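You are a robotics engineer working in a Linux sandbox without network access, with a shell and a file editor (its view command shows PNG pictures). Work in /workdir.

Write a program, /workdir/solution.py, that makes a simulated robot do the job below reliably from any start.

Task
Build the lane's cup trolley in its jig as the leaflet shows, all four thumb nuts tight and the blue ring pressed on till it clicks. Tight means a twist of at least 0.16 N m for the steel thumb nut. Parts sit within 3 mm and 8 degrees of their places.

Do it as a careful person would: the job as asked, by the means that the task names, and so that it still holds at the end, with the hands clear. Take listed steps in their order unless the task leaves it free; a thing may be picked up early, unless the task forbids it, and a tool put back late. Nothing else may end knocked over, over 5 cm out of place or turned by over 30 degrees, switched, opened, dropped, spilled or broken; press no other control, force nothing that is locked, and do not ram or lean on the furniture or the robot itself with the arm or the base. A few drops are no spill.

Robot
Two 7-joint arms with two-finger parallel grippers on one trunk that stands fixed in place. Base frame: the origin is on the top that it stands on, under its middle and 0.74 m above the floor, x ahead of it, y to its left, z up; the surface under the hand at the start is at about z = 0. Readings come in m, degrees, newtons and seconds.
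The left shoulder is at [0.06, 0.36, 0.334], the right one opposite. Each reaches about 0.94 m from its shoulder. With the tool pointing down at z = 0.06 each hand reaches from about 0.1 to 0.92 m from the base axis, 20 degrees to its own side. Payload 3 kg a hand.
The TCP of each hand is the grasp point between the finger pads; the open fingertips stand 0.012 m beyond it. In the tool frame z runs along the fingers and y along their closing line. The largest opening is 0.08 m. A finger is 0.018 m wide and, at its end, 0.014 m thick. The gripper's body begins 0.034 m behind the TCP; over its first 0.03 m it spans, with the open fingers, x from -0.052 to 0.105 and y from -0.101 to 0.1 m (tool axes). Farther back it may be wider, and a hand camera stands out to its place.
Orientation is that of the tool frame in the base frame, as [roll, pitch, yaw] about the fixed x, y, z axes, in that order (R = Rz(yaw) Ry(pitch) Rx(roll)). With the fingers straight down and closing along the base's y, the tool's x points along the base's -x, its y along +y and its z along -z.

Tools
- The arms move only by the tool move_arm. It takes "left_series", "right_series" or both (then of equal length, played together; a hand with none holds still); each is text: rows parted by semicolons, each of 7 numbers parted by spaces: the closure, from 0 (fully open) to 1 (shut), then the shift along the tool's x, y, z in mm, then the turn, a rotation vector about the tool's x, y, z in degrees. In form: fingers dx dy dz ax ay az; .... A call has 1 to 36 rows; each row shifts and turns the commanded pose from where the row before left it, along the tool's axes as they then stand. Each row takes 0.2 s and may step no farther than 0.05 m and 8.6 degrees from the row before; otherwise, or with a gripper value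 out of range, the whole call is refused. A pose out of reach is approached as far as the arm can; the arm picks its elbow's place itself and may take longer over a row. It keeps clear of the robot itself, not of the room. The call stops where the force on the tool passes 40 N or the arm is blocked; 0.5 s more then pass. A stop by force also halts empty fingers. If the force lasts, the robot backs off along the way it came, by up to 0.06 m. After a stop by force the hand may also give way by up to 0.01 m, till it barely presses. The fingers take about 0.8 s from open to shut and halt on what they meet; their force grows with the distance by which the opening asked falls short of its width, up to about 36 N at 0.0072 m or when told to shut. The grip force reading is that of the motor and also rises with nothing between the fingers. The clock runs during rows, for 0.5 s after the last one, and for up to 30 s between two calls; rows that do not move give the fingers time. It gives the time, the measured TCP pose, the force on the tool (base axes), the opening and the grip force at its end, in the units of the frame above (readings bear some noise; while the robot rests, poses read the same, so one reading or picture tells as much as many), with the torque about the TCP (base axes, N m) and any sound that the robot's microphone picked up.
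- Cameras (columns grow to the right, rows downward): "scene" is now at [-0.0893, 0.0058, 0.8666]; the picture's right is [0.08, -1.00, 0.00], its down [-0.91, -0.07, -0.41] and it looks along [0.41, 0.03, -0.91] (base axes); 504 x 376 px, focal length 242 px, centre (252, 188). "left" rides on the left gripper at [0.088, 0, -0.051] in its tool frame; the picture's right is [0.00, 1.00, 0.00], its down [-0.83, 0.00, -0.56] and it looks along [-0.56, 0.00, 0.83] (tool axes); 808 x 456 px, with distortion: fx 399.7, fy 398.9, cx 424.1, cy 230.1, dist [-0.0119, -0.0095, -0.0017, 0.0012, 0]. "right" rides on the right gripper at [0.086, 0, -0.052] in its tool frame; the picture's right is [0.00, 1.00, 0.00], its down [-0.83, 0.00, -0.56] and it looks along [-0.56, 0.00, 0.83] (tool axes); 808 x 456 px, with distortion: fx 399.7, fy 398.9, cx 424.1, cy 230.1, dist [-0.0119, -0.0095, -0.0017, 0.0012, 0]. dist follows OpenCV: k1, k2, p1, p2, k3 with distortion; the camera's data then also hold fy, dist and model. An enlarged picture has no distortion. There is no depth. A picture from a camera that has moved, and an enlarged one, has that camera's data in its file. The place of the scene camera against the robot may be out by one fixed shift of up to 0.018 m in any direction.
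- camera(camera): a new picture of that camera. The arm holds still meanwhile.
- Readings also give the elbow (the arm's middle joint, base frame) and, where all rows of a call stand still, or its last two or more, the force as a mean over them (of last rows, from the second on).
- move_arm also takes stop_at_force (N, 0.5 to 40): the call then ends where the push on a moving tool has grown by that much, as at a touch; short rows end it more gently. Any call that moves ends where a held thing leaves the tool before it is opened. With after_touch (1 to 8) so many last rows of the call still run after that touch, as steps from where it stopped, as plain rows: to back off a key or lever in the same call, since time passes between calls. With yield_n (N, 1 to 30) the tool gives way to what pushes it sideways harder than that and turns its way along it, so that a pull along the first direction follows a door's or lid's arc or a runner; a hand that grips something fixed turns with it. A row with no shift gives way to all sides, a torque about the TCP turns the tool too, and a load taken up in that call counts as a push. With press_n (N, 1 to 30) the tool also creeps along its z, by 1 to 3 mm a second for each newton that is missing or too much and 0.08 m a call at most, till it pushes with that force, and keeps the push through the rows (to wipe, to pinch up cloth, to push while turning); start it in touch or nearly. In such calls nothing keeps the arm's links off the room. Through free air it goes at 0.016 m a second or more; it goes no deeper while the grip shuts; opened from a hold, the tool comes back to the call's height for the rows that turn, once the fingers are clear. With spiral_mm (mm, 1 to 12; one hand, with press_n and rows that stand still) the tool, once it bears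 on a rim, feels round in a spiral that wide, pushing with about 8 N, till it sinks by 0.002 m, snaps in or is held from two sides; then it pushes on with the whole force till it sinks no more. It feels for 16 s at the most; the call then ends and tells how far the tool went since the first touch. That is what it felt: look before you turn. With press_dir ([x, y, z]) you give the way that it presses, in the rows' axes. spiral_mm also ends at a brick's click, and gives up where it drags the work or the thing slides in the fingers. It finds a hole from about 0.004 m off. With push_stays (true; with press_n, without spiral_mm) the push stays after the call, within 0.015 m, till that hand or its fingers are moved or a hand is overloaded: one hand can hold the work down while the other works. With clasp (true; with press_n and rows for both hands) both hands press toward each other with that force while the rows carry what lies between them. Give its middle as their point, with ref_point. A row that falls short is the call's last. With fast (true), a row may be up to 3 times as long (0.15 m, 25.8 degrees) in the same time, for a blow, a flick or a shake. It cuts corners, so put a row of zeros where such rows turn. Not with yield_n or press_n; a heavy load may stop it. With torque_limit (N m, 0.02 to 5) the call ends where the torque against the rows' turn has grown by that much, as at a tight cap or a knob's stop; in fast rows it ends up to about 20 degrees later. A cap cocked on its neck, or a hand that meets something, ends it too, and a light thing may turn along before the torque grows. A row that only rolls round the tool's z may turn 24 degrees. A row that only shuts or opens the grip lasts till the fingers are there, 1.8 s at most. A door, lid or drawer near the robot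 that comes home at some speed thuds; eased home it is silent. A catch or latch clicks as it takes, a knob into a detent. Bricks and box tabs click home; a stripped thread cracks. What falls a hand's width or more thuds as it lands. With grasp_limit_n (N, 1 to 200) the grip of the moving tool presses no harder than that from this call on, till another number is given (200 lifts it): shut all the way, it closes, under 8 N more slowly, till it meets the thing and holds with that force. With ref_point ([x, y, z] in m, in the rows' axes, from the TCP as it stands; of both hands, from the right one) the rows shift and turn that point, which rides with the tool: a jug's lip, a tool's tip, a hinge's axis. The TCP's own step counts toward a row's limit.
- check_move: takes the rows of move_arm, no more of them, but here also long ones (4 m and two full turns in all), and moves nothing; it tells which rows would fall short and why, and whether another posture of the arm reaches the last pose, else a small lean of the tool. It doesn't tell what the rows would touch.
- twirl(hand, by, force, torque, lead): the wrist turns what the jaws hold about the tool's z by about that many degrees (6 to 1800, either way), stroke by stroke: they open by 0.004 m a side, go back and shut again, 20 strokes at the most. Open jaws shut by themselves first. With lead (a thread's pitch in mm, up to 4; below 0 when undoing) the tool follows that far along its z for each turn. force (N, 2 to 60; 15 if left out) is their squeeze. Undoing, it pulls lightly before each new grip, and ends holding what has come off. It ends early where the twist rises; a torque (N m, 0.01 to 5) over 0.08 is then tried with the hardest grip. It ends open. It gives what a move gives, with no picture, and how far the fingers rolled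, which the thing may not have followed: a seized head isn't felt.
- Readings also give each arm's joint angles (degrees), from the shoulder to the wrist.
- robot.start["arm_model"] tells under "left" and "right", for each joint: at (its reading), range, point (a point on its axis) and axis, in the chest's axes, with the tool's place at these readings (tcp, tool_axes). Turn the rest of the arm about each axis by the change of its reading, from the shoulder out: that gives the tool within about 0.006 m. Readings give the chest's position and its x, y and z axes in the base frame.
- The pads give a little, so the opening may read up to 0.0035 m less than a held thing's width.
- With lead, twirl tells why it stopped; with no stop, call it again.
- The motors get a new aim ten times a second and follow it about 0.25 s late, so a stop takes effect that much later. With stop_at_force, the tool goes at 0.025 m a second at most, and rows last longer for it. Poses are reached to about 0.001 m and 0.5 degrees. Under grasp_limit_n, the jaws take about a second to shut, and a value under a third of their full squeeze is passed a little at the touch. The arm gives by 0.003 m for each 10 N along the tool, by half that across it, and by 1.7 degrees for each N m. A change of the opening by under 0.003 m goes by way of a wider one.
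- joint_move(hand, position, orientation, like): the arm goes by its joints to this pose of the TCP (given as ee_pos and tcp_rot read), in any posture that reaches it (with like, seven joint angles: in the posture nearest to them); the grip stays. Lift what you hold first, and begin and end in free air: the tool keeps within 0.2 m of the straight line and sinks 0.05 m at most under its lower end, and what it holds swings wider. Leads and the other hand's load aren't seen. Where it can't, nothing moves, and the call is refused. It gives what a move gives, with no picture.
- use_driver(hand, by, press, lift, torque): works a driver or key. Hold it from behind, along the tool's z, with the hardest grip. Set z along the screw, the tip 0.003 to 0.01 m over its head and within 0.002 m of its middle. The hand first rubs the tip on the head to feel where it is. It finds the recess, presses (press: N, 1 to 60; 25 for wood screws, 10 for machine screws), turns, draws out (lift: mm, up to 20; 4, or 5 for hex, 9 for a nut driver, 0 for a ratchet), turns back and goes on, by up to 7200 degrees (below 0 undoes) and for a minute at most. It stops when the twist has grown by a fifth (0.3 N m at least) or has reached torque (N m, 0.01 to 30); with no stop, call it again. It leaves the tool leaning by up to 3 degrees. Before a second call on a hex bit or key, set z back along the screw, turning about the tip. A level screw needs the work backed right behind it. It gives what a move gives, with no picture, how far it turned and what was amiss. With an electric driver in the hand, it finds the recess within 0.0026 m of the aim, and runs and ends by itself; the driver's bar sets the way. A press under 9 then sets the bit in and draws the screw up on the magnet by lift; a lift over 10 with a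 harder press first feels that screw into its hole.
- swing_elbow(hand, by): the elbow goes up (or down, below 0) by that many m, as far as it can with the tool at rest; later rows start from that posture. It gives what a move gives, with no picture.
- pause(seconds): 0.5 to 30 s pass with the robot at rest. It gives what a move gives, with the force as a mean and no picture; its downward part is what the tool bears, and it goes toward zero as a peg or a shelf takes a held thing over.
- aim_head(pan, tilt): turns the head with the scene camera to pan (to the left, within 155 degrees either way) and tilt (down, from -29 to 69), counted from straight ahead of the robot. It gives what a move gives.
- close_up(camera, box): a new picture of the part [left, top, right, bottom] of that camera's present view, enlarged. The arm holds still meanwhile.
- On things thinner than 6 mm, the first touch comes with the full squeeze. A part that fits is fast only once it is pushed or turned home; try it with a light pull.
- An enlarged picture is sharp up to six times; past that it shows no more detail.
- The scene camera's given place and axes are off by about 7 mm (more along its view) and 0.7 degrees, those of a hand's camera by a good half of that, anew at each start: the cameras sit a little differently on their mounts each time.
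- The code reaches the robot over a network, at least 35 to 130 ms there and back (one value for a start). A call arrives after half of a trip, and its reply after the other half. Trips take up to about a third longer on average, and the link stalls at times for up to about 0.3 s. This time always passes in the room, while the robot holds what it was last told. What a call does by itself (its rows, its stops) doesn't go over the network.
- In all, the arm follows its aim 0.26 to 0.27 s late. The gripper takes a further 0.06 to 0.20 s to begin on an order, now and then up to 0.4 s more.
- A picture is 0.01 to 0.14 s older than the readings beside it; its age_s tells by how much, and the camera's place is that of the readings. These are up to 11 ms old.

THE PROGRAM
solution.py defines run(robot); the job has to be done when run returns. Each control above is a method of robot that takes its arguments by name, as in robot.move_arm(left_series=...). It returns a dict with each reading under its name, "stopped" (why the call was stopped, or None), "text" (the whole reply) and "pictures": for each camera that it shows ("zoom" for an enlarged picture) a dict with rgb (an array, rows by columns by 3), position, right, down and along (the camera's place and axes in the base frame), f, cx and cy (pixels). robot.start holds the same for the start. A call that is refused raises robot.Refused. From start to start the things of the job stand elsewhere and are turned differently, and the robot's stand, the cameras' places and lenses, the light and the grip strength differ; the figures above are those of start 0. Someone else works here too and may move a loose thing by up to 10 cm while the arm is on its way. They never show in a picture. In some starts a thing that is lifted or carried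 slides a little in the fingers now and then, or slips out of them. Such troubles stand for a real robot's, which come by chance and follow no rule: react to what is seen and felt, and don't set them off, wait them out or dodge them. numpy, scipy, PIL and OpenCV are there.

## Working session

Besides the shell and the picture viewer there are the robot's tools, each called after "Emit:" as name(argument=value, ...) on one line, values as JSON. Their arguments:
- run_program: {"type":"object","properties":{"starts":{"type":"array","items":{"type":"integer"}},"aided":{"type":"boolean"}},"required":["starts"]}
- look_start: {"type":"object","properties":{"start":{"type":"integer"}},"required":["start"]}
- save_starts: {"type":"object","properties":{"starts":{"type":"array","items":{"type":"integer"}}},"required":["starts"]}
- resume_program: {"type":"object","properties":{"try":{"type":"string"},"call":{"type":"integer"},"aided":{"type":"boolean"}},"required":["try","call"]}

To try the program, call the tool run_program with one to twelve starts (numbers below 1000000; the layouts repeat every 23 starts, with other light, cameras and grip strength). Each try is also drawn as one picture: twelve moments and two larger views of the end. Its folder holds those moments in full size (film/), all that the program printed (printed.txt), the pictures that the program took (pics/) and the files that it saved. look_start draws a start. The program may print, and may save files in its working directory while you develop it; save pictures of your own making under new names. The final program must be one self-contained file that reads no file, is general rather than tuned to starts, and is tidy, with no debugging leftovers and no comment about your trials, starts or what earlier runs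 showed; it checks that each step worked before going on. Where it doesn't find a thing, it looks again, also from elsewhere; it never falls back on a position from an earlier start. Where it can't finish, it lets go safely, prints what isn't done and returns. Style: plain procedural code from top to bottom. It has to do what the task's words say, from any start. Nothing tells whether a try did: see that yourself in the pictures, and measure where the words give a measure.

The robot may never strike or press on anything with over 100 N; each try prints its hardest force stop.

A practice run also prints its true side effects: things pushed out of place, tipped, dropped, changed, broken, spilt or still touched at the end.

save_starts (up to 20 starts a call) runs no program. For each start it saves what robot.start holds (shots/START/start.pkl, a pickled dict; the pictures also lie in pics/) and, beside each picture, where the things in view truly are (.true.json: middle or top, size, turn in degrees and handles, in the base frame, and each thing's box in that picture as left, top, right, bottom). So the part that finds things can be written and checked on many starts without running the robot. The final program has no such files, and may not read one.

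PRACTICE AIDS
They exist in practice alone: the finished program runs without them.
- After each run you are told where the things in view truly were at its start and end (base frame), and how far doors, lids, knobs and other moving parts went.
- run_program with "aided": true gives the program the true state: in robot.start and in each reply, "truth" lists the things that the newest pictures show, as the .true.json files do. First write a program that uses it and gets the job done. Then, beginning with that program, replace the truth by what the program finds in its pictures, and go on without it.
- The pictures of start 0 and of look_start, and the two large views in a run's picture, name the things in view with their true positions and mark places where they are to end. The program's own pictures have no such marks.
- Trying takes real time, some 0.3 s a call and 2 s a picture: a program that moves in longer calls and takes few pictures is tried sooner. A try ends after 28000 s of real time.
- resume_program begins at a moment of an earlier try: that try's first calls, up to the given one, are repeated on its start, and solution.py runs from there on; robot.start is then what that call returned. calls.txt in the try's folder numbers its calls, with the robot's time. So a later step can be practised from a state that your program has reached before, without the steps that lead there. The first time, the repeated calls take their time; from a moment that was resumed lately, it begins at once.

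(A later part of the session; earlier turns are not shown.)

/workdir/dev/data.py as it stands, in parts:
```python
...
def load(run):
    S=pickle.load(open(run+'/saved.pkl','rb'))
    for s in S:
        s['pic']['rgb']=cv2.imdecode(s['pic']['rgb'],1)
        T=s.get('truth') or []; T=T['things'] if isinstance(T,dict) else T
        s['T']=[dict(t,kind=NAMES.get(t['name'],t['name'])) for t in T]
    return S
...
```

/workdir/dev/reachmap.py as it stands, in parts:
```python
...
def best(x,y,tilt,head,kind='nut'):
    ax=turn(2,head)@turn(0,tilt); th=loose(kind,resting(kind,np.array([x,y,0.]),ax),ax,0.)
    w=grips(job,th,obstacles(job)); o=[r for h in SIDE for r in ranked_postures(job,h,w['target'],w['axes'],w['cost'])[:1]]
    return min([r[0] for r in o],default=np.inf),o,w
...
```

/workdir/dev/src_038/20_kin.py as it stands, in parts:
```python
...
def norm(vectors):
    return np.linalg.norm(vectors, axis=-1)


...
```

View /workdir/runs/038_start77/film.png

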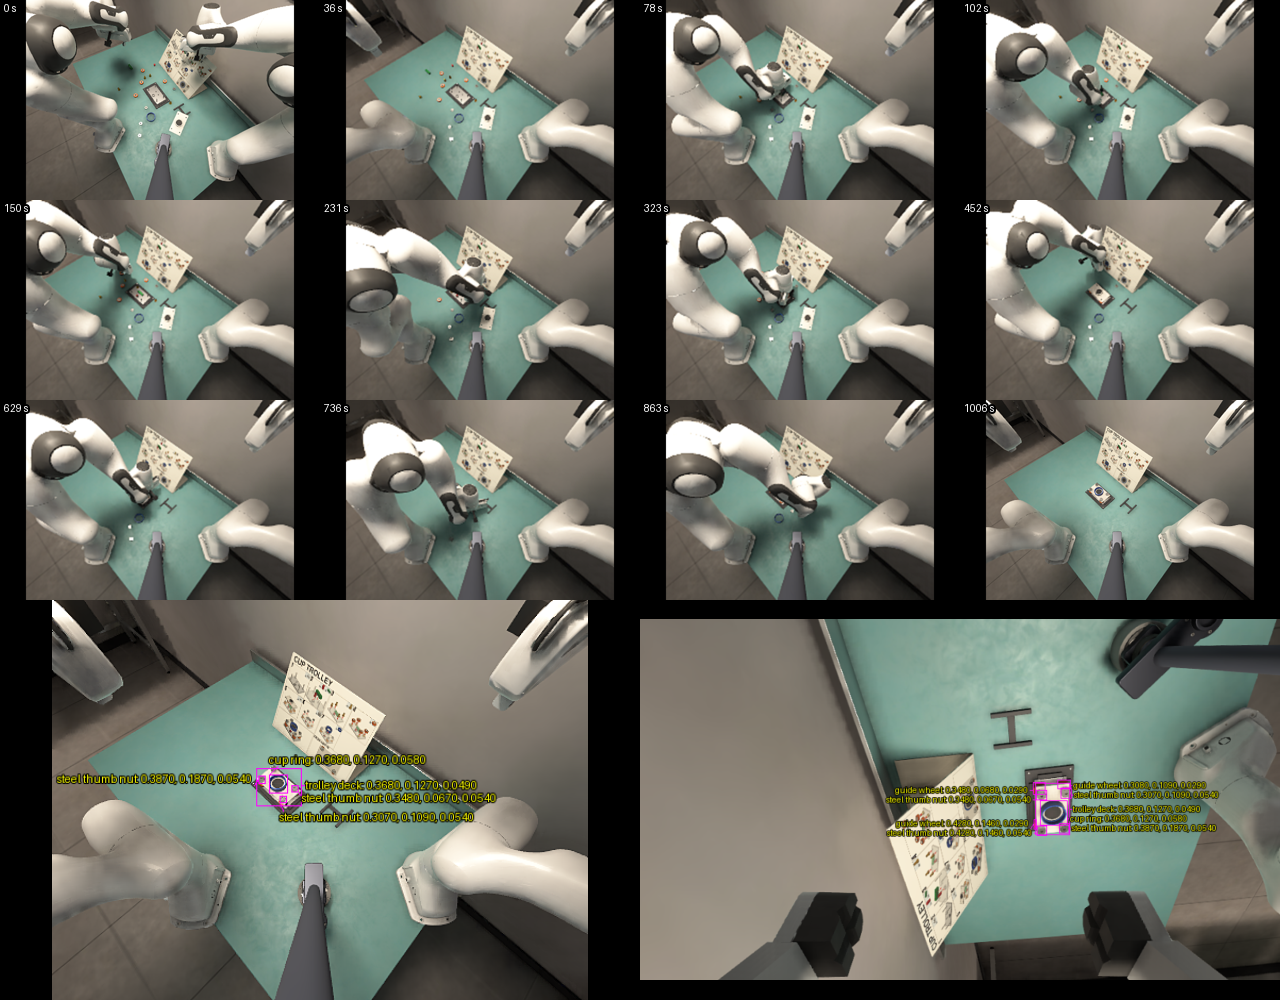

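```bash
cd /workdir; for d in runs/038_start*; do echo -n "$d heads: "; grep aim_head $d/calls.txt | awk '{printf "%s(%ds) ",$1,$2}'; echo; done; ls runs/038_start77/pics | tr '\n' ' ' | cut -c1-700; echo; cat runs/038_start77/pics/$(ls runs/038_start77/pics | grep zoom.json | sed -n 20p) | tr -d ' \n' | cut -c1-500; echo; cut -d' ' -f4- runs/038_start77/calls.txt | sort | uniq -c | sort -rn | head
```

```text
runs/038_start74 heads: 4(7s) 61(87s) 229(325s) 257(362s) 368(525s) 
runs/038_start75 heads: 4(7s) 
runs/038_start76 heads: 7(9s) 247(356s) 461(777s) 
runs/038_start77 heads: 7(10s) 
runs/038_start78 heads: 6(9s) 
runs/038_start79 heads: 4(7s) 54(77s) 
runs/038_start80 heads: 4(7s) 223(312s) 
runs/038_start81 heads: 4(7s) 410(721s) 
runs/038_start82 heads: 4(7s) 477(845s) 
runs/038_start83 heads: 4(7s) 
runs/038_start84 heads: 7(10s) 
runs/038_start85 heads: 4(7s) 
000_left.json 000_left.png 000_right.json 000_right.png 000_scene.json 000_scene.png 013_scene.json 013_scene.png 014_zoom.json 014_zoom.png 015_zoom.json 015_zoom.png 016_zoom.json 016_zoom.png 017_zoom.json 017_zoom.png 018_zoom.json 018_zoom.png 019_zoom.json 019_zoom.png 023_zoom.json 023_zoom.png 027_zoom.json 027_zoom.png 030_zoom.json 030_zoom.png 034_zoom.json 034_zoom.png 039_zoom.json 039_zoom.png 043_zoom.json 043_zoom.png 046_zoom.json 046_zoom.png 050_zoom.json 050_zoom.png 055_zoom.json 055_zoom.png 073_zoom.json 073_zoom.png 078_zoom.json 078_zoom.png 100_zoom.json 100_zoom.png 105_zoom.json 105_zoom.png 124_zoom.json 124_zoom.png 128_zoom.json 128_zoom.png 148_zoom.json 148_z

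{"position":[0.3684,0.2093,0.1757],"right":[0.7032,0.7111,0.0008],"down":[0.5861,-0.5801,0.5657],"along":[0.4027,-0.3973,-0.8246],"f":380.0,"cx":424.7,"cy":228.0,"age_s":0.097}

    333 move_arm
     71 joint_move
     48 close_up
     42 pause
     41 check_move
      1 camera
      1 aim_head
```

```bash
cd /workdir; for d in runs/038_start{74,76,79,80,81,82}; do for n in $(grep aim_head $d/calls.txt | awk 'NR>1{print $1}'); do echo -n "${d#runs/038_} $n: "; awk -v n=$n '$1>=n-12 && $1<n {printf "%s ", substr($4,1,2)=="mo"?"m":substr($4,1,2)=="jo"?"J":substr($4,1,2)=="ch"?"c":substr($4,1,2)=="pa"?"p":"PIC"}' $d/calls.txt; echo; done; done
cat > /tmp/v.py <<'EOF'
import glob,json,cv2,numpy as np
ims=[]
for s in range(74,86):
    jig=np.array([.368,-.127 if s%23 in(1,5) else .127,.025]); best=None
    for f in sorted(glob.glob(f'/workdir/runs/038_start{s}/pics/*_zoom.json')):
        c=json.load(open(f)); p=np.array(c['position'])
        if p[2]>.4 or np.linalg.norm((p-jig)[:2])>.2: continue
        v=np.array([c['right'],c['down'],c['along']])@(jig-p); u=v[:2]/v[2]*c['f']+[c['cx'],c['cy']]
        if not(100<u[0]<700 and 60<u[1]<330): continue
        im=cv2.imread(f[:-4]+'png'); h=int(.095*c['f']/v[2]); cr=cv2.resize(cv2.getRectSubPix(im,(2*h,2*h),tuple(map(float,u))),(320,320))
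        H=cv2.cvtColor(cr,cv2.COLOR_BGR2HSV)[100:220,100:220].astype(int)
        if ((H[...,0]>48)&(H[...,0]<76)&(H[...,1]>110)&(H[...,2]>30)).sum()>900: best=cr,f[-13:-10]
    cr=best[0].copy(); cv2.putText(cr,f'{s} #{best[1]}',(4,18),0,.6,(255,255,255),2); ims.append(cr)
cv2.imwrite('/tmp/v.png',np.vstack([np.hstack(ims[i:i+4]) for i in (0,4,8)]))
EOF
python3 /tmp/v.py
```

```text
start74 61: m J c m m m m m m p PIC J 
start74 229: PIC m m m m m m J m J J J 
start74 257: J c p PIC m m m m m m m J 
start74 368: PIC m m m m m m J m J J J 
start76 247: J c p PIC m m m m m m m J 
start76 461: p PIC m m m m m m m J J J 
start79 54: m m m m m J c p PIC J J J 
start80 223: J c m m m m m p PIC J J J 
start81 410: m m m m m m m m m J J J 
start82 477: J c p PIC m m m m m m m J 
```

View /tmp/v.png

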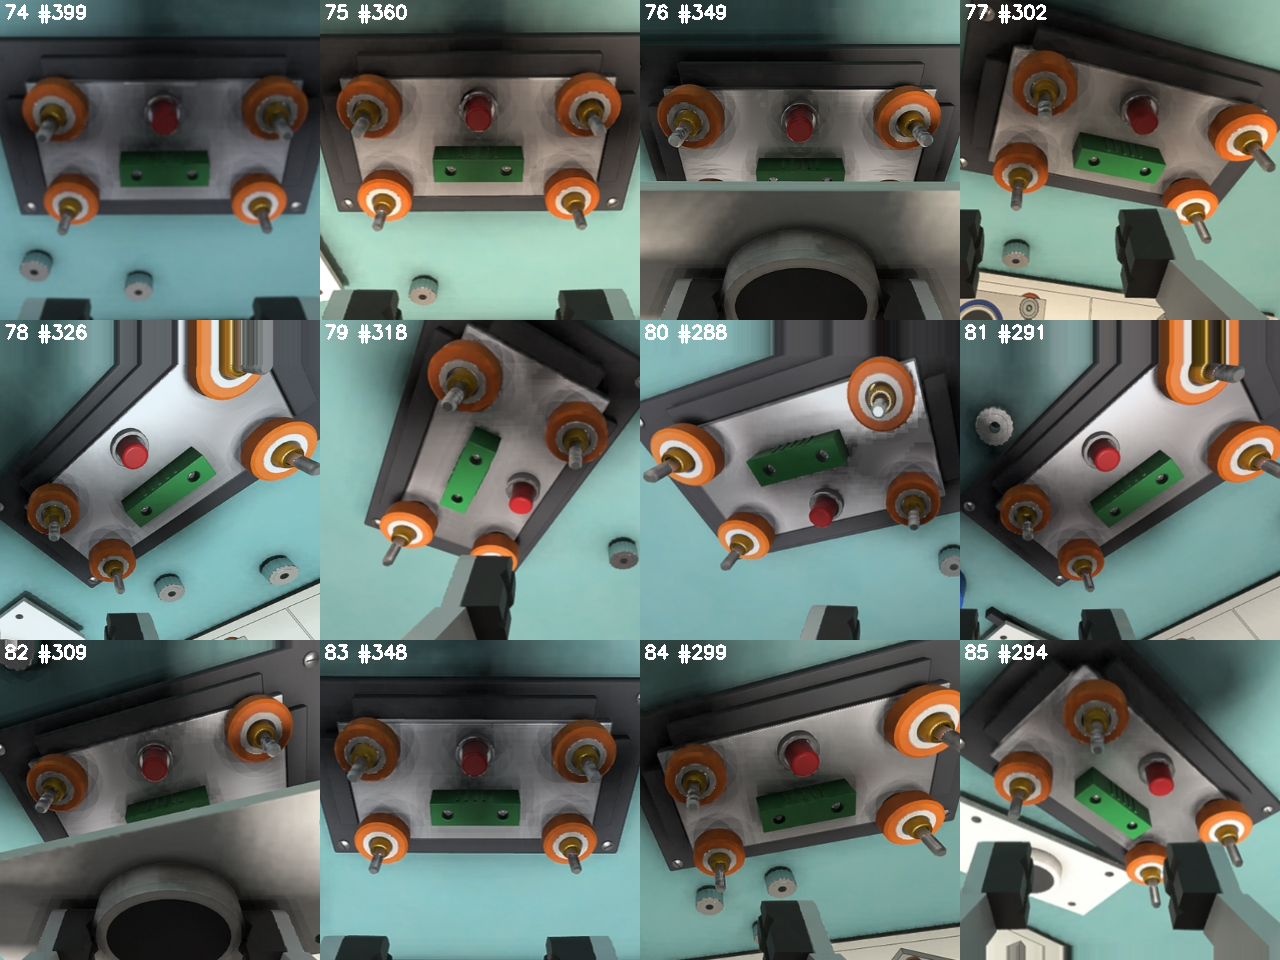

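```bash
cd /workdir; cat > /tmp/v.py <<'EOF'
import glob,json,cv2,numpy as np
rows=[]
for s,k in [(74,1),(79,1),(80,1),(81,1),(74,2),(74,3),(74,4),(76,1),(76,2),(82,1)]:
    fs=sorted(glob.glob(f'/workdir/runs/038_start{s}/pics/*.json')); fs=[f for f in fs if not f.split('/')[-1].startswith('000')]
    i=[j for j,f in enumerate(fs) if f.endswith('scene.json')][k]
    hand=lambda f: json.load(open(f))['position'][2]<.5
    before=[f for f in fs[:i] if hand(f)][-1]; after=[f for f in fs[i:] if hand(f)][0]
    ims=[]
    for f,t in((before,'before'),(after,'after')):
        im=cv2.resize(cv2.imread(f[:-4]+'png')[:,120:728],(320,240)); cv2.putText(im,f'{s} {t} #{f[-13:-10]}',(4,18),0,.55,(0,0,255),2); ims.append(im)
    rows.append(np.hstack(ims))
cv2.imwrite('/tmp/v.png',np.vstack([np.hstack(rows[i:i+2]) for i in range(0,10,2)]))
EOF
python3 /tmp/v.py
```

```text
(no output)
```

View /tmp/v.png

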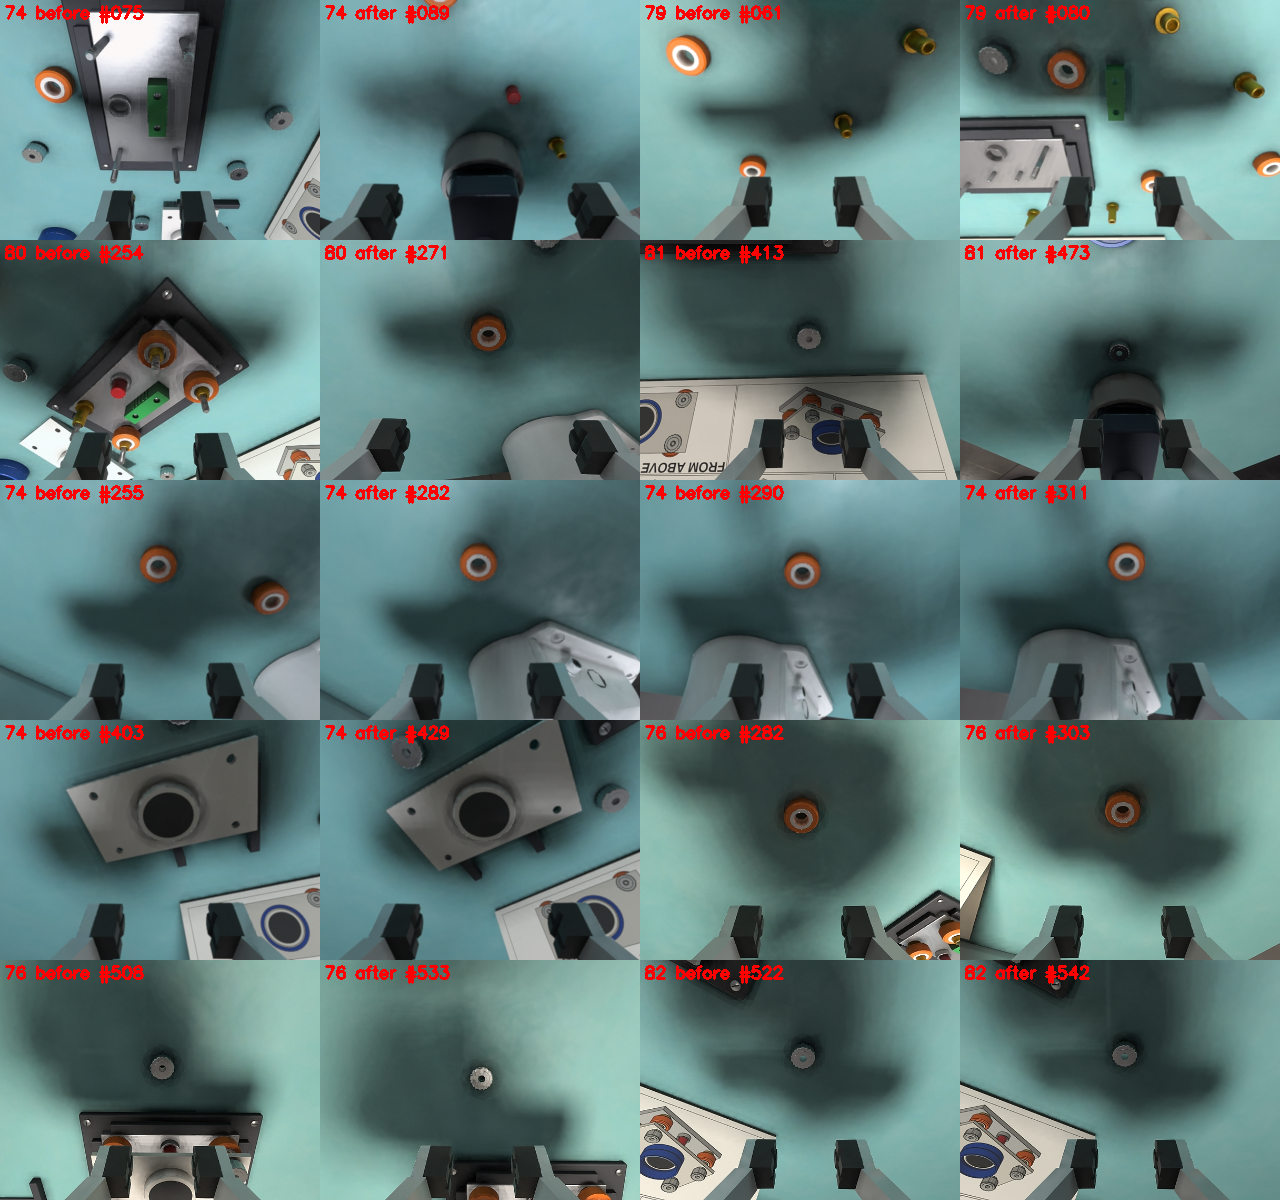

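```bash
cd /workdir; md5sum solution.py dev/final_038.py
```

```text
64d2f6d60c1d1106bb1630226e7e98b9  solution.py
64d2f6d60c1d1106bb1630226e7e98b9  dev/final_038.py
```

Emit:
run_program(starts=[86,87,88,89,90,91,92,93,94,95,96,97])

```text
start 86: the program ran to its end; ended at 876 s after 503 calls; force stops 0; side effects: none; picture: runs/039_start86/film.png
truly, at the start (base frame, m): brass bush middle [0.507, 0.258, 0.013], turned 171.0 degrees; guide wheel middle [0.542, 0.362, 0.007], turned 119.0 degrees; brass bush middle [0.668, 0.254, 0.013], turned -89.0 degrees; guide wheel middle [0.642, 0.324, 0.007], turned -23.0 degrees; brass bush middle [0.448, 0.283, 0.013], turned 9.0 degrees; guide wheel middle [0.539, 0.156, 0.007], turned -76.0 degrees; brass bush middle [0.425, 0.349, 0.013], turned -39.0 degrees; guide wheel middle [0.308, 0.242, 0.007], turned 3.0 degrees; belt clamp middle [0.592, 0.252, 0.008], turned -177.0 degrees; trolley deck middle [0.318, -0.027, 0.014], turned -43.0 degrees; steel thumb nut middle [0.498, 0.053, 0.007], turned 159.0 degrees; cup ring middle [0.103, -0.137, 0.011], turned 144.0 degrees; leaflet middle [0.577, -0.079, 0.133], turned -134.0 degrees; trolley chassis middle [0.368, 0.127, 0.034], turned -135.0 degrees
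truly, at the end (base frame, m): brass bush middle [0.386, 0.187, 0.029], turned 170.0 degrees; guide wheel middle [0.348, 0.068, 0.029], turned 119.0 degrees; brass bush middle [0.307, 0.108, 0.029], turned -128.0 degrees; guide wheel middle [0.427, 0.147, 0.029], turned -67.0 degrees; brass bush middle [0.427, 0.146, 0.029], turned -4.0 degrees; guide wheel middle [0.386, 0.188, 0.029], turned -90.0 degrees; brass bush middle [0.348, 0.067, 0.029], turned -101.0 degrees; guide wheel middle [0.307, 0.109, 0.029], turned 5.0 degrees; belt clamp middle [0.374, 0.121, 0.024], turned -135.0 degrees; trolley deck middle [0.367, 0.127, 0.049], turned 45.0 degrees; steel thumb nut middle [0.307, 0.108, 0.054], turned -142.0 degrees; steel thumb nut middle [0.427, 0.146, 0.054], turned -51.0 degrees; steel thumb nut middle [0.386, 0.187, 0.054], turned 111.0 degrees; steel thumb nut middle [0.348, 0.067, 0.054], turned -59.0 degrees; cup ring middle [0.367, 0.127, 0.058], turned -141.0 degrees
The trolley is built.

start 87: the program ran to its end; ended at 943 s after 524 calls; force stops 0; side effects: none; picture: runs/039_start87/film.png
truly, at the start (base frame, m): brass bush middle [0.538, 0.287, 0.013], turned 92.0 degrees; guide wheel middle [0.505, 0.096, 0.007], turned 109.0 degrees; brass bush middle [0.547, 0.353, 0.013], turned -7.0 degrees; guide wheel middle [0.596, 0.208, 0.007], turned 166.0 degrees; brass bush middle [0.382, 0.401, 0.013], turned 117.0 degrees; guide wheel middle [0.37, 0.285, 0.007], turned -1.0 degrees; brass bush middle [0.553, 0.139, 0.013], turned 147.0 degrees; guide wheel middle [0.498, 0.177, 0.007], turned 146.0 degrees; belt clamp middle [0.536, 0.43, 0.008], turned -71.0 degrees; sensor tag middle [0.453, 0.342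, 0.01], turned -155.0 degrees; trolley deck middle [0.25, -0.075, 0.018], turned -20.0 degrees; cup ring middle [0.11, 0.069, 0.011], turned 143.0 degrees; leaflet middle [0.558, -0.093, 0.133], turned -137.0 degrees; trolley chassis middle [0.368, 0.127, 0.034], turned -135.0 degrees
truly, at the end (base frame, m): brass bush middle [0.428, 0.145, 0.029], turned 81.0 degrees; guide wheel middle [0.427, 0.146, 0.029], turned 169.0 degrees; brass bush middle [0.348, 0.067, 0.029], turned -56.0 degrees; guide wheel middle [0.387, 0.188, 0.029], turned 151.0 degrees; brass bush middle [0.387, 0.187, 0.029], turned 66.0 degrees; guide wheel middle [0.307, 0.109, 0.029], turned -31.0 degrees; brass bush middle [0.307, 0.109, 0.029], turned 140.0 degrees; guide wheel middle [0.348, 0.067, 0.029], turned 101.0 degrees; belt clamp middle [0.374, 0.12, 0.024], turned -135.0 degrees; sensor tag middle [0.351, 0.145, 0.026], turned -140.0 degrees; trolley deck middle [0.367, 0.127, 0.049], turned 44.0 degrees; steel thumb nut middle [0.348, 0.067, 0.054], turned -25.0 degrees; steel thumb nut middle [0.428, 0.146, 0.054], turned 61.0 degrees; steel thumb nut middle [0.307, 0.108, 0.054], turned 10.0 degrees; steel thumb nut middle [0.387, 0.187, 0.054], turned -54.0 degrees; cup ring middle [0.367, 0.127, 0.058], turned 83.0 degrees
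The trolley is built.

start 88: the program ran to its end; ended at 903 s after 522 calls; force stops 0; side effects: none; picture: runs/039_start88/film.png
truly, at the start (base frame, m): brass bush middle [0.419, 0.029, 0.013], turned -176.0 degrees; guide wheel middle [0.635, 0.297, 0.007], turned -63.0 degrees; brass bush middle [0.578, 0.179, 0.013], turned 122.0 degrees; guide wheel middle [0.459, 0.099, 0.007], turned 20.0 degrees; brass bush middle [0.254, 0.225, 0.013], turned 130.0 degrees; guide wheel middle [0.539, 0.329, 0.007], turned -148.0 degrees; brass bush middle [0.297, 0.413, 0.013], turned 123.0 degrees; guide wheel middle [0.568, 0.407, 0.007], turned 145.0 degrees; belt clamp middle [0.411, 0.313, 0.008], turned -105.0 degrees; sensor tag middle [0.485, 0.277, 0.01], turned -66.0 degrees; trolley deck middle [0.299, -0.087, 0.018], turned -105.0 degrees; steel thumb nut middle [0.481, 0.041, 0.007], turned 46.0 degrees; steel thumb nut middle [0.345, 0.281, 0.007], turned -155.0 degrees; cup ring middle [0.073, 0.185, 0.011], turned 31.0 degrees; leaflet middle [0.608, -0.047, 0.133], turned -135.0 degrees; trolley chassis middle [0.368, 0.127, 0.034], turned -135.0 degrees
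truly, at the end (base frame, m): brass bush middle [0.348, 0.067, 0.029], turned 169.0 degrees; guide wheel middle [0.387, 0.187, 0.029], turned -79.0 degrees; brass bush middle [0.427, 0.147, 0.029], turned 107.0 degrees; guide wheel middle [0.307, 0.109, 0.029], turned 6.0 degrees; brass bush middle [0.387, 0.188, 0.029], turned 128.0 degrees; guide wheel middle [0.428, 0.146, 0.029], turned -92.0 degrees; brass bush middle [0.307, 0.109, 0.029], turned 81.0 degrees; guide wheel middle [0.348, 0.067, 0.029], turned 129.0 degrees; belt clamp middle [0.375, 0.12, 0.024], turned -135.0 degrees; sensor tag middle [0.35, 0.145, 0.026], turned -36.0 degrees; trolley deck middle [0.367, 0.127, 0.049], turned -135.0 degrees; steel thumb nut middle [0.307, 0.109, 0.054], turned -78.0 degrees; steel thumb nut middle [0.387, 0.188, 0.054], turned 125.0 degrees; steel thumb nut middle [0.428, 0.147, 0.054], turned 86.0 degrees; steel thumb nut middle [0.348, 0.068, 0.054], turned 156.0 degrees; cup ring middle [0.367, 0.127, 0.058], turned -18.0 degrees
The trolley is built.

start 89: the program ran to its end; ended at 898 s after 525 calls; force stops 0; side effects: none; picture: runs/039_start89/film.png
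truly, at the start (base frame, m): guide wheel middle [0.431, 0.269, 0.007], turned -12.0 degrees; guide wheel middle [0.723, 0.215, 0.007], turned -127.0 degrees; brass bush middle [0.539, 0.346, 0.013], turned -175.0 degrees; guide wheel middle [0.524, 0.204, 0.007], turned -154.0 degrees; brass bush middle [0.55, 0.146, 0.013], turned 54.0 degrees; guide wheel middle [0.399, 0.004, 0.007], turned 92.0 degrees; belt clamp middle [0.652, 0.268, 0.008], turned 30.0 degrees; sensor tag middle [0.506, 0.135, 0.01], turned 100.0 degrees; trolley deck middle [0.154, -0.151, 0.008], turned -55.0 degrees; cup ring middle [0.105, 0.062, 0.011], turned -65.0 degrees; leaflet middle [0.596, -0.039, 0.133], turned -136.0 degrees; trolley chassis middle [0.368, 0.127, 0.034], turned -135.0 degrees
truly, at the end (base frame, m): guide wheel middle [0.428, 0.147, 0.029], turned -26.0 degrees; guide wheel middle [0.387, 0.188, 0.029], turned -171.0 degrees; brass bush middle [0.348, 0.067, 0.029], turned 141.0 degrees; guide wheel middle [0.348, 0.067, 0.029], turned 161.0 degrees; brass bush middle [0.428, 0.146, 0.029], turned 54.0 degrees; guide wheel middle [0.307, 0.108, 0.029], turned 107.0 degrees; belt clamp middle [0.374, 0.121, 0.024], turned 45.0 degrees; sensor tag middle [0.35, 0.144, 0.026], turned 85.0 degrees; trolley deck middle [0.368, 0.127, 0.049], turned 45.0 degrees; steel thumb nut middle [0.307, 0.108, 0.054], turned -159.0 degrees; steel thumb nut middle [0.348, 0.067, 0.054], turned -168.0 degrees; steel thumb nut middle [0.427, 0.146, 0.054], turned -171.0 degrees; steel thumb nut middle [0.386, 0.187, 0.054], turned -94.0 degrees; cup ring middle [0.368, 0.127, 0.058], turned -34.0 degrees
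The trolley is built.

start 90: the program ran to its end; ended at 851 s after 490 calls; force stops 0; side effects: none; picture: runs/039_start90/film.png
truly, at the start (base frame, m): brass bush middle [0.492, 0.218, 0.013], turned 68.0 degrees; guide wheel middle [0.582, 0.14, 0.007], turned -65.0 degrees; brass bush middle [0.459, 0.01, 0.013], turned -150.0 degrees; guide wheel middle [0.484, 0.293, 0.007], turned 20.0 degrees; guide wheel middle [0.388, 0.28, 0.007], turned -34.0 degrees; guide wheel middle [0.41, 0.05, 0.007], turned -132.0 degrees; belt clamp middle [0.59, 0.242, 0.008], turned 77.0 degrees; sensor tag middle [0.439, -0.034, 0.01], turned -109.0 degrees; trolley deck middle [0.326, -0.096, 0.015], turned 38.0 degrees; cup ring middle [0.194, 0.226, 0.011], turned -46.0 degrees; leaflet middle [0.593, -0.067, 0.133], turned -135.0 degrees; trolley chassis middle [0.332, 0.092, 0.034], turned -135.0 degrees
truly, at the end (base frame, m): brass bush middle [0.272, 0.073, 0.029], turned 34.0 degrees; guide wheel middle [0.272, 0.074, 0.029], turned -80.0 degrees; brass bush middle [0.393, 0.11, 0.029], turned -161.0 degrees; guide wheel middle [0.392, 0.111, 0.029], turned -26.0 degrees; guide wheel middle [0.312, 0.032, 0.029], turned -81.0 degrees; guide wheel middle [0.352, 0.152, 0.029], turned -133.0 degrees; belt clamp middle [0.339, 0.085, 0.024], turned 45.0 degrees; trolley deck middle [0.332, 0.092, 0.049], turned 44.0 degrees; steel thumb nut middle [0.272, 0.073, 0.054], turned 70.0 degrees; steel thumb nut middle [0.313, 0.032, 0.054], turned 42.0 degrees; steel thumb nut middle [0.392, 0.11, 0.054], turned -144.0 degrees; steel thumb nut middle [0.352, 0.152, 0.054], turned -22.0 degrees; cup ring middle [0.332, 0.092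, 0.058], turned -91.0 degrees
The trolley is built.

start 91: the program ran to its end; ended at 921 s after 547 calls; force stops 0; side effects: none; picture: runs/039_start91/film.png
truly, at the start (base frame, m): guide wheel middle [0.282, 0.308, 0.007], turned 67.0 degrees; guide wheel middle [0.428, 0.327, 0.007], turned 111.0 degrees; brass bush middle [0.53, 0.221, 0.013], turned -164.0 degrees; guide wheel middle [0.435, 0.028, 0.007], turned 150.0 degrees; brass bush middle [0.494, 0.101, 0.013], turned 88.0 degrees; guide wheel middle [0.323, 0.41, 0.007], turned 128.0 degrees; belt clamp middle [0.613, 0.251, 0.008], turned 115.0 degrees; sensor tag middle [0.534, 0.17, 0.01], turned -97.0 degrees; trolley deck middle [0.189, -0.069, 0.014], turned -70.0 degrees; steel thumb nut middle [0.38, -0.038, 0.007], turned -129.0 degrees; steel thumb nut middle [0.198, 0.084, 0.007], turned 136.0 degrees; steel thumb nut middle [0.276, 0.01, 0.007], turned -64.0 degrees; steel thumb nut middle [0.114, 0.078, 0.007], turned 11.0 degrees; cup ring middle [0.065, -0.128, 0.011], turned 25.0 degrees; leaflet middle [0.557, -0.073, 0.133], turned -139.0 degrees; trolley chassis middle [0.368, 0.127, 0.034], turned -135.0 degrees
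truly, at the end (base frame, m): guide wheel middle [0.387, 0.188, 0.029], turned 37.0 degrees; guide wheel middle [0.428, 0.147, 0.029], turned 113.0 degrees; brass bush middle [0.308, 0.109, 0.029], turned 143.0 degrees; guide wheel middle [0.308, 0.109, 0.029], turned 135.0 degrees; brass bush middle [0.428, 0.147, 0.029], turned 101.0 degrees; guide wheel middle [0.349, 0.068, 0.029], turned 37.0 degrees; belt clamp middle [0.374, 0.12, 0.024], turned 46.0 degrees; sensor tag middle [0.35, 0.145, 0.026], turned -66.0 degrees; trolley deck middle [0.368, 0.127, 0.049], turned 45.0 degrees; steel thumb nut middle [0.308, 0.109, 0.054], turned -88.0 degrees; steel thumb nut middle [0.349, 0.068, 0.054], turned 102.0 degrees; steel thumb nut middle [0.428, 0.147, 0.054], turned -119.0 degrees; steel thumb nut middle [0.387, 0.188, 0.054], turned 33.0 degrees; cup ring middle [0.368, 0.127, 0.058], turned 100.0 degrees
The trolley is built.

start 92: the program ran to its end; ended at 882 s after 487 calls; force stops 0; side effects: none; picture: runs/039_start92/film.png
truly, at the start (base frame, m): brass bush middle [0.585, 0.338, 0.013], turned -147.0 degrees; guide wheel middle [0.514, 0.218, 0.007], turned 15.0 degrees; guide wheel middle [0.286, 0.39, 0.007], turned -33.0 degrees; brass bush middle [0.595, 0.255, 0.013], turned -30.0 degrees; guide wheel middle [0.389, 0.324, 0.007], turned -100.0 degrees; guide wheel middle [0.555, 0.398, 0.007], turned -110.0 degrees; belt clamp middle [0.489, 0.301, 0.008], turned 120.0 degrees; sensor tag middle [0.509, 0.127, 0.01], turned -87.0 degrees; trolley deck middle [0.303, -0.076, 0.018], turned -115.0 degrees; steel thumb nut middle [0.436, -0.002, 0.007], turned -12.0 degrees; cup ring middle [0.198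, 0.277, 0.011], turned 103.0 degrees; leaflet middle [0.572, -0.077, 0.133], turned -135.0 degrees; trolley chassis middle [0.368, 0.127, 0.034], turned -135.0 degrees
truly, at the end (base frame, m): brass bush middle [0.349, 0.067, 0.029], turned 169.0 degrees; guide wheel middle [0.387, 0.188, 0.029], turned 0.0 degrees; guide wheel middle [0.428, 0.147, 0.029], turned -48.0 degrees; brass bush middle [0.428, 0.147, 0.029], turned -56.0 degrees; guide wheel middle [0.349, 0.067, 0.029], turned -160.0 degrees; guide wheel middle [0.308, 0.108, 0.029], turned -140.0 degrees; belt clamp middle [0.375, 0.12, 0.024], turned 45.0 degrees; sensor tag middle [0.351, 0.144, 0.026], turned -102.0 degrees; trolley deck middle [0.368, 0.127, 0.049], turned -135.0 degrees; steel thumb nut middle [0.386, 0.187, 0.054], turned -87.0 degrees; steel thumb nut middle [0.349, 0.067, 0.054], turned 6.0 degrees; steel thumb nut middle [0.308, 0.108, 0.054], turned 38.0 degrees; steel thumb nut middle [0.428, 0.147, 0.054], turned -68.0 degrees; cup ring middle [0.368, 0.127, 0.058], turned 103.0 degrees
The trolley is built.

start 93: the program ran to its end; ended at 1152 s after 631 calls; force stops 0; side effects: none; picture: runs/039_start93/film.png
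truly, at the start (base frame, m): guide wheel middle [0.413, 0.028, 0.007], turned 53.0 degrees; guide wheel middle [0.349, 0.102, 0.007], turned -78.0 degrees; guide wheel middle [0.2, 0.044, 0.007], turned -72.0 degrees; guide wheel middle [0.115, 0.021, 0.007], turned -73.0 degrees; belt clamp middle [0.162, 0.096, 0.008], turned -52.0 degrees; trolley deck middle [0.522, -0.267, 0.014], turned -54.0 degrees; steel thumb nut middle [0.654, -0.205, 0.007], turned -5.0 degrees; steel thumb nut middle [0.654, -0.336, 0.007], turned 1.0 degrees; cup ring middle [0.308, -0.274, 0.011], turned -87.0 degrees; leaflet middle [0.61, 0.045, 0.133], turned -46.0 degrees; trolley chassis middle [0.368, -0.127, 0.034], turned -45.0 degrees
truly, at the end (base frame, m): guide wheel middle [0.428, -0.147, 0.029], turned 23.0 degrees; guide wheel middle [0.349, -0.068, 0.029], turned -47.0 degrees; guide wheel middle [0.308, -0.109, 0.029], turned -57.0 degrees; guide wheel middle [0.387, -0.188, 0.029], turned -73.0 degrees; trolley deck middle [0.368, -0.128, 0.049], turned -45.0 degrees; steel thumb nut middle [0.308, -0.108, 0.054], turned 144.0 degrees; steel thumb nut middle [0.428, -0.147, 0.054], turned -81.0 degrees; steel thumb nut middle [0.349, -0.067, 0.054], turned -132.0 degrees; steel thumb nut middle [0.387, -0.188, 0.054], turned -4.0 degrees; cup ring middle [0.368, -0.128, 0.058], turned -57.0 degrees
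The trolley is built.

start 94: the program ran to its end; ended at 929 s after 528 calls; force stops 0; side effects: none; picture: runs/039_start94/film.png
truly, at the start (base frame, m): brass bush middle [0.554, 0.263, 0.013], turned -8.0 degrees; guide wheel middle [0.497, 0.206, 0.007], turned 178.0 degrees; guide wheel middle [0.381, 0.337, 0.007], turned -175.0 degrees; guide wheel middle [0.443, 0.019, 0.007], turned -160.0 degrees; brass bush middle [0.456, 0.263, 0.013], turned 10.0 degrees; guide wheel middle [0.312, 0.258, 0.007], turned 17.0 degrees; belt clamp middle [0.715, 0.198, 0.008], turned -79.0 degrees; sensor tag middle [0.625, 0.212, 0.01], turned 165.0 degrees; trolley deck middle [0.216, -0.019, 0.013], turned -146.0 degrees; cup ring middle [0.086, -0.125, 0.011], turned 62.0 degrees; leaflet middle [0.558, -0.085, 0.133], turned -137.0 degrees; trolley chassis middle [0.368, 0.127, 0.034], turned -135.0 degrees
truly, at the end (base frame, m): brass bush middle [0.428, 0.147, 0.029], turned -22.0 degrees; guide wheel middle [0.347, 0.068, 0.029], turned -153.0 degrees; guide wheel middle [0.387, 0.188, 0.029], turned 155.0 degrees; guide wheel middle [0.427, 0.147, 0.029], turned -116.0 degrees; brass bush middle [0.348, 0.067, 0.029], turned -35.0 degrees; guide wheel middle [0.307, 0.11, 0.029], turned 15.0 degrees; belt clamp middle [0.374, 0.121, 0.024], turned -135.0 degrees; sensor tag middle [0.351, 0.145, 0.026], turned -151.0 degrees; trolley deck middle [0.367, 0.128, 0.049], turned -135.0 degrees; steel thumb nut middle [0.387, 0.188, 0.054], turned 142.0 degrees; steel thumb nut middle [0.428, 0.147, 0.054], turned 16.0 degrees; steel thumb nut middle [0.308, 0.109, 0.054], turned 122.0 degrees; steel thumb nut middle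 [0.348, 0.068, 0.054], turned -141.0 degrees; cup ring middle [0.367, 0.128, 0.058], turned 164.0 degrees
The trolley is built.

start 95: the program ran to its end; ended at 915 s after 544 calls; force stops 0; side effects: none; picture: runs/039_start95/film.png
truly, at the start (base frame, m): brass bush middle [0.426, 0.25, 0.013], turned 74.0 degrees; guide wheel middle [0.518, 0.25, 0.007], turned -95.0 degrees; guide wheel middle [0.417, 0.341, 0.007], turned -124.0 degrees; guide wheel middle [0.47, 0.01, 0.007], turned 135.0 degrees; brass bush middle [0.45, 0.307, 0.013], turned -82.0 degrees; guide wheel middle [0.492, 0.082, 0.007], turned -46.0 degrees; belt clamp middle [0.619, 0.393, 0.008], turned -45.0 degrees; sensor tag middle [0.647, 0.177, 0.01], turned -37.0 degrees; trolley deck middle [0.313, -0.049, 0.017], turned -81.0 degrees; cup ring middle [0.139, -0.007, 0.011], turned -136.0 degrees; leaflet middle [0.579, -0.083, 0.133], turned -135.0 degrees; trolley chassis middle [0.368, 0.127, 0.034], turned -135.0 degrees
truly, at the end (base frame, m): brass bush middle [0.428, 0.146, 0.029], turned 74.0 degrees; guide wheel middle [0.348, 0.068, 0.029], turned -156.0 degrees; guide wheel middle [0.428, 0.147, 0.029], turned -139.0 degrees; guide wheel middle [0.308, 0.109, 0.029], turned 120.0 degrees; brass bush middle [0.348, 0.068, 0.029], turned -111.0 degrees; guide wheel middle [0.387, 0.188, 0.029], turned -61.0 degrees; belt clamp middle [0.374, 0.12, 0.024], turned -135.0 degrees; sensor tag middle [0.351, 0.145, 0.026], turned -67.0 degrees; trolley deck middle [0.368, 0.128, 0.049], turned -136.0 degrees; steel thumb nut middle [0.307, 0.109, 0.054], turned -53.0 degrees; steel thumb nut middle [0.348, 0.067, 0.054], turned 15.0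 degrees; steel thumb nut middle [0.428, 0.146, 0.054], turned 100.0 degrees; steel thumb nut middle [0.387, 0.187, 0.054], turned 111.0 degrees; cup ring middle [0.368, 0.128, 0.058], turned -89.0 degrees
The trolley is built.

start 96: the program ran to its end; ended at 970 s after 577 calls; force stops 0; side effects: none; picture: runs/039_start96/film.png
truly, at the start (base frame, m): guide wheel middle [0.519, 0.255, 0.007], turned 96.0 degrees; guide wheel middle [0.275, 0.397, 0.007], turned -4.0 degrees; guide wheel middle [0.578, 0.463, 0.007], turned -37.0 degrees; guide wheel middle [0.523, 0.111, 0.007], turned 85.0 degrees; belt clamp middle [0.56, 0.204, 0.008], turned -85.0 degrees; sensor tag middle [0.658, 0.251, 0.01], turned -89.0 degrees; trolley deck middle [0.178, 0.23, 0.008], turned -79.0 degrees; steel thumb nut middle [0.493, 0.162, 0.007], turned 148.0 degrees; steel thumb nut middle [0.104, -0.04, 0.007], turned 128.0 degrees; steel thumb nut middle [0.274, 0.011, 0.007], turned 29.0 degrees; cup ring middle [0.15, 0.042, 0.011], turned 176.0 degrees; leaflet middle [0.572, -0.077, 0.133], turned -135.0 degrees; trolley chassis middle [0.368, 0.127, 0.034], turned -135.0 degrees
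truly, at the end (base frame, m): guide wheel middle [0.348, 0.068, 0.029], turned 20.0 degrees; guide wheel middle [0.307, 0.109, 0.029], turned -35.0 degrees; guide wheel middle [0.387, 0.188, 0.029], turned -82.0 degrees; guide wheel middle [0.427, 0.147, 0.029], turned 69.0 degrees; belt clamp middle [0.375, 0.121, 0.024], turned -135.0 degrees; sensor tag middle [0.35, 0.144, 0.026], turned -58.0 degrees; trolley deck middle [0.368, 0.128, 0.049], turned -135.0 degrees; steel thumb nut middle [0.428, 0.146, 0.054], turned -16.0 degrees; steel thumb nut middle [0.308, 0.108, 0.054], turned -10.0 degrees; steel thumb nut middle [0.387, 0.187, 0.054], turned 16.0 degrees; steel thumb nut middle [0.348, 0.067, 0.054], turned 90.0 degrees; cup ring middle [0.368, 0.128, 0.058], turned -154.0 degrees
The trolley is built.

start 97: the program ran to its end; ended at 961 s after 530 calls; force stops 0; side effects: none; picture: runs/039_start97/film.png
truly, at the start (base frame, m): guide wheel middle [0.157, 0.216, 0.007], turned 171.0 degrees; guide wheel middle [0.267, 0.179, 0.007], turned -158.0 degrees; guide wheel middle [0.2, 0.034, 0.007], turned 91.0 degrees; brass bush middle [0.462, -0.263, 0.013], turned 75.0 degrees; guide wheel middle [0.3, -0.176, 0.007], turned -8.0 degrees; belt clamp middle [0.246, -0.217, 0.008], turned 135.0 degrees; trolley deck middle [0.584, -0.26, 0.018], turned 135.0 degrees; steel thumb nut middle [0.476, -0.047, 0.007], turned -80.0 degrees; steel thumb nut middle [0.515, -0.119, 0.007], turned -45.0 degrees; steel thumb nut middle [0.515, -0.292, 0.007], turned 94.0 degrees; cup ring middle [0.451, -0.437, 0.011], turned -79.0 degrees; leaflet middle [0.606, 0.038, 0.133], turned -43.0 degrees; trolley chassis middle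 [0.368, -0.127, 0.034], turned -45.0 degrees
truly, at the end (base frame, m): guide wheel middle [0.307, -0.108, 0.029], turned 126.0 degrees; guide wheel middle [0.428, -0.146, 0.029], turned 127.0 degrees; guide wheel middle [0.348, -0.067, 0.029], turned 106.0 degrees; guide wheel middle [0.387, -0.187, 0.029], turned -6.0 degrees; trolley deck middle [0.368, -0.128, 0.049], turned 135.0 degrees; steel thumb nut middle [0.308, -0.108, 0.054], turned 74.0 degrees; steel thumb nut middle [0.428, -0.146, 0.054], turned 79.0 degrees; steel thumb nut middle [0.387, -0.187, 0.054], turned -85.0 degrees; steel thumb nut middle [0.348, -0.067, 0.054], turned -37.0 degrees; cup ring middle [0.368, -0.128, 0.058], turned -19.0 degrees
The trolley is built.
```

```bash
cd /workdir; md5sum solution.py; for d in runs/039_start*/; do for n in $(grep aim_head $d/calls.txt | awk 'NR>1{print $1}'); do echo -n "${d#runs/039_} $n: "; awk -v n=$n '$1>=n-14 && $1<n {printf "%s ", substr($4,1,2)=="mo"?"m":substr($4,1,2)=="jo"?"J":substr($4,1,2)=="ch"?"c":substr($4,1,2)=="pa"?"p":"PIC"}' $d/calls.txt; echo; done; done
cat > /tmp/v.py <<'EOF'
import glob,json,cv2,numpy as np
ims=[];ev=[]
for s in range(86,98):
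    jig=np.array([.332,.092,.025] if s%23==21 else [.368,-.127 if s%23 in(1,5) else .127,.025]); best=None
    for f in sorted(glob.glob(f'/workdir/runs/039_start{s}/pics/*_zoom.json')):
        c=json.load(open(f)); p=np.array(c['position'])
        if p[2]>.4 or np.linalg.norm((p-jig)[:2])>.2: continue
        v=np.array([c['right'],c['down'],c['along']])@(jig-p); u=v[:2]/v[2]*c['f']+[c['cx'],c['cy']]
        if not(100<u[0]<700 and 60<u[1]<330): continue
        im=cv2.imread(f[:-4]+'png'); h=int(.095*c['f']/v[2]); cr=cv2.resize(cv2.getRectSubPix(im,(2*h,2*h),tuple(map(float,u))),(320,320))
        H=cv2.cvtColor(cr,cv2.COLOR_BGR2HSV)[100:220,100:220].astype(int)
        if ((H[...,0]>48)&(H[...,0]<76)&(H[...,1]>110)&(H[...,2]>30)).sum()>1400: best=cr,f[-13:-10]
    cr=cv2.resize(best[0],(240,240)); cv2.putText(cr,f'{s} #{best[1]}',(4,18),0,.6,(255,255,255),2); ims.append(cr)
    fs=[f for f in sorted(glob.glob(f'/workdir/runs/039_start{s}/pics/*.json')) if not f.split('/')[-1].startswith('000')]
    hand=lambda f: json.load(open(f))['position'][2]<.5
    for i in [j for j,f in enumerate(fs) if f.endswith('scene.json')][1:]:
        for f,t in (([f for f in fs[:i] if hand(f)][-1],'before'),([f for f in fs[i:] if hand(f)][0],'after')):
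            im=cv2.resize(cv2.imread(f[:-4]+'png')[:,120:728],(240,180)); cv2.putText(im,f'{s} {t} #{f[-13:-10]}',(4,18),0,.5,(0,0,255),2); ev.append(im)
ev+=[np.zeros((180,240,3),np.uint8)]*(-len(ev)%6)
cv2.imwrite('/tmp/v.png',np.vstack([np.hstack(ims[i:i+6]) for i in (0,6)]+[np.hstack(ev[i:i+6]) for i in range(0,len(ev),6)]))
EOF
python3 /tmp/v.py
```

```text
64d2f6d60c1d1106bb1630226e7e98b9  solution.py
start88/ 281: p PIC J c p PIC m m m m m m m J 
start93/ 63: J c m m m m m m m p PIC J J J 
start93/ 90: p PIC J J J J J J p PIC J J J J 
start93/ 98: p PIC J J J J PIC PIC PIC PIC PIC PIC PIC PIC 
start97/ 63: m m J c m m m m m m m p PIC J 
start97/ 261: J c m m m m m m m p PIC J J J 
```

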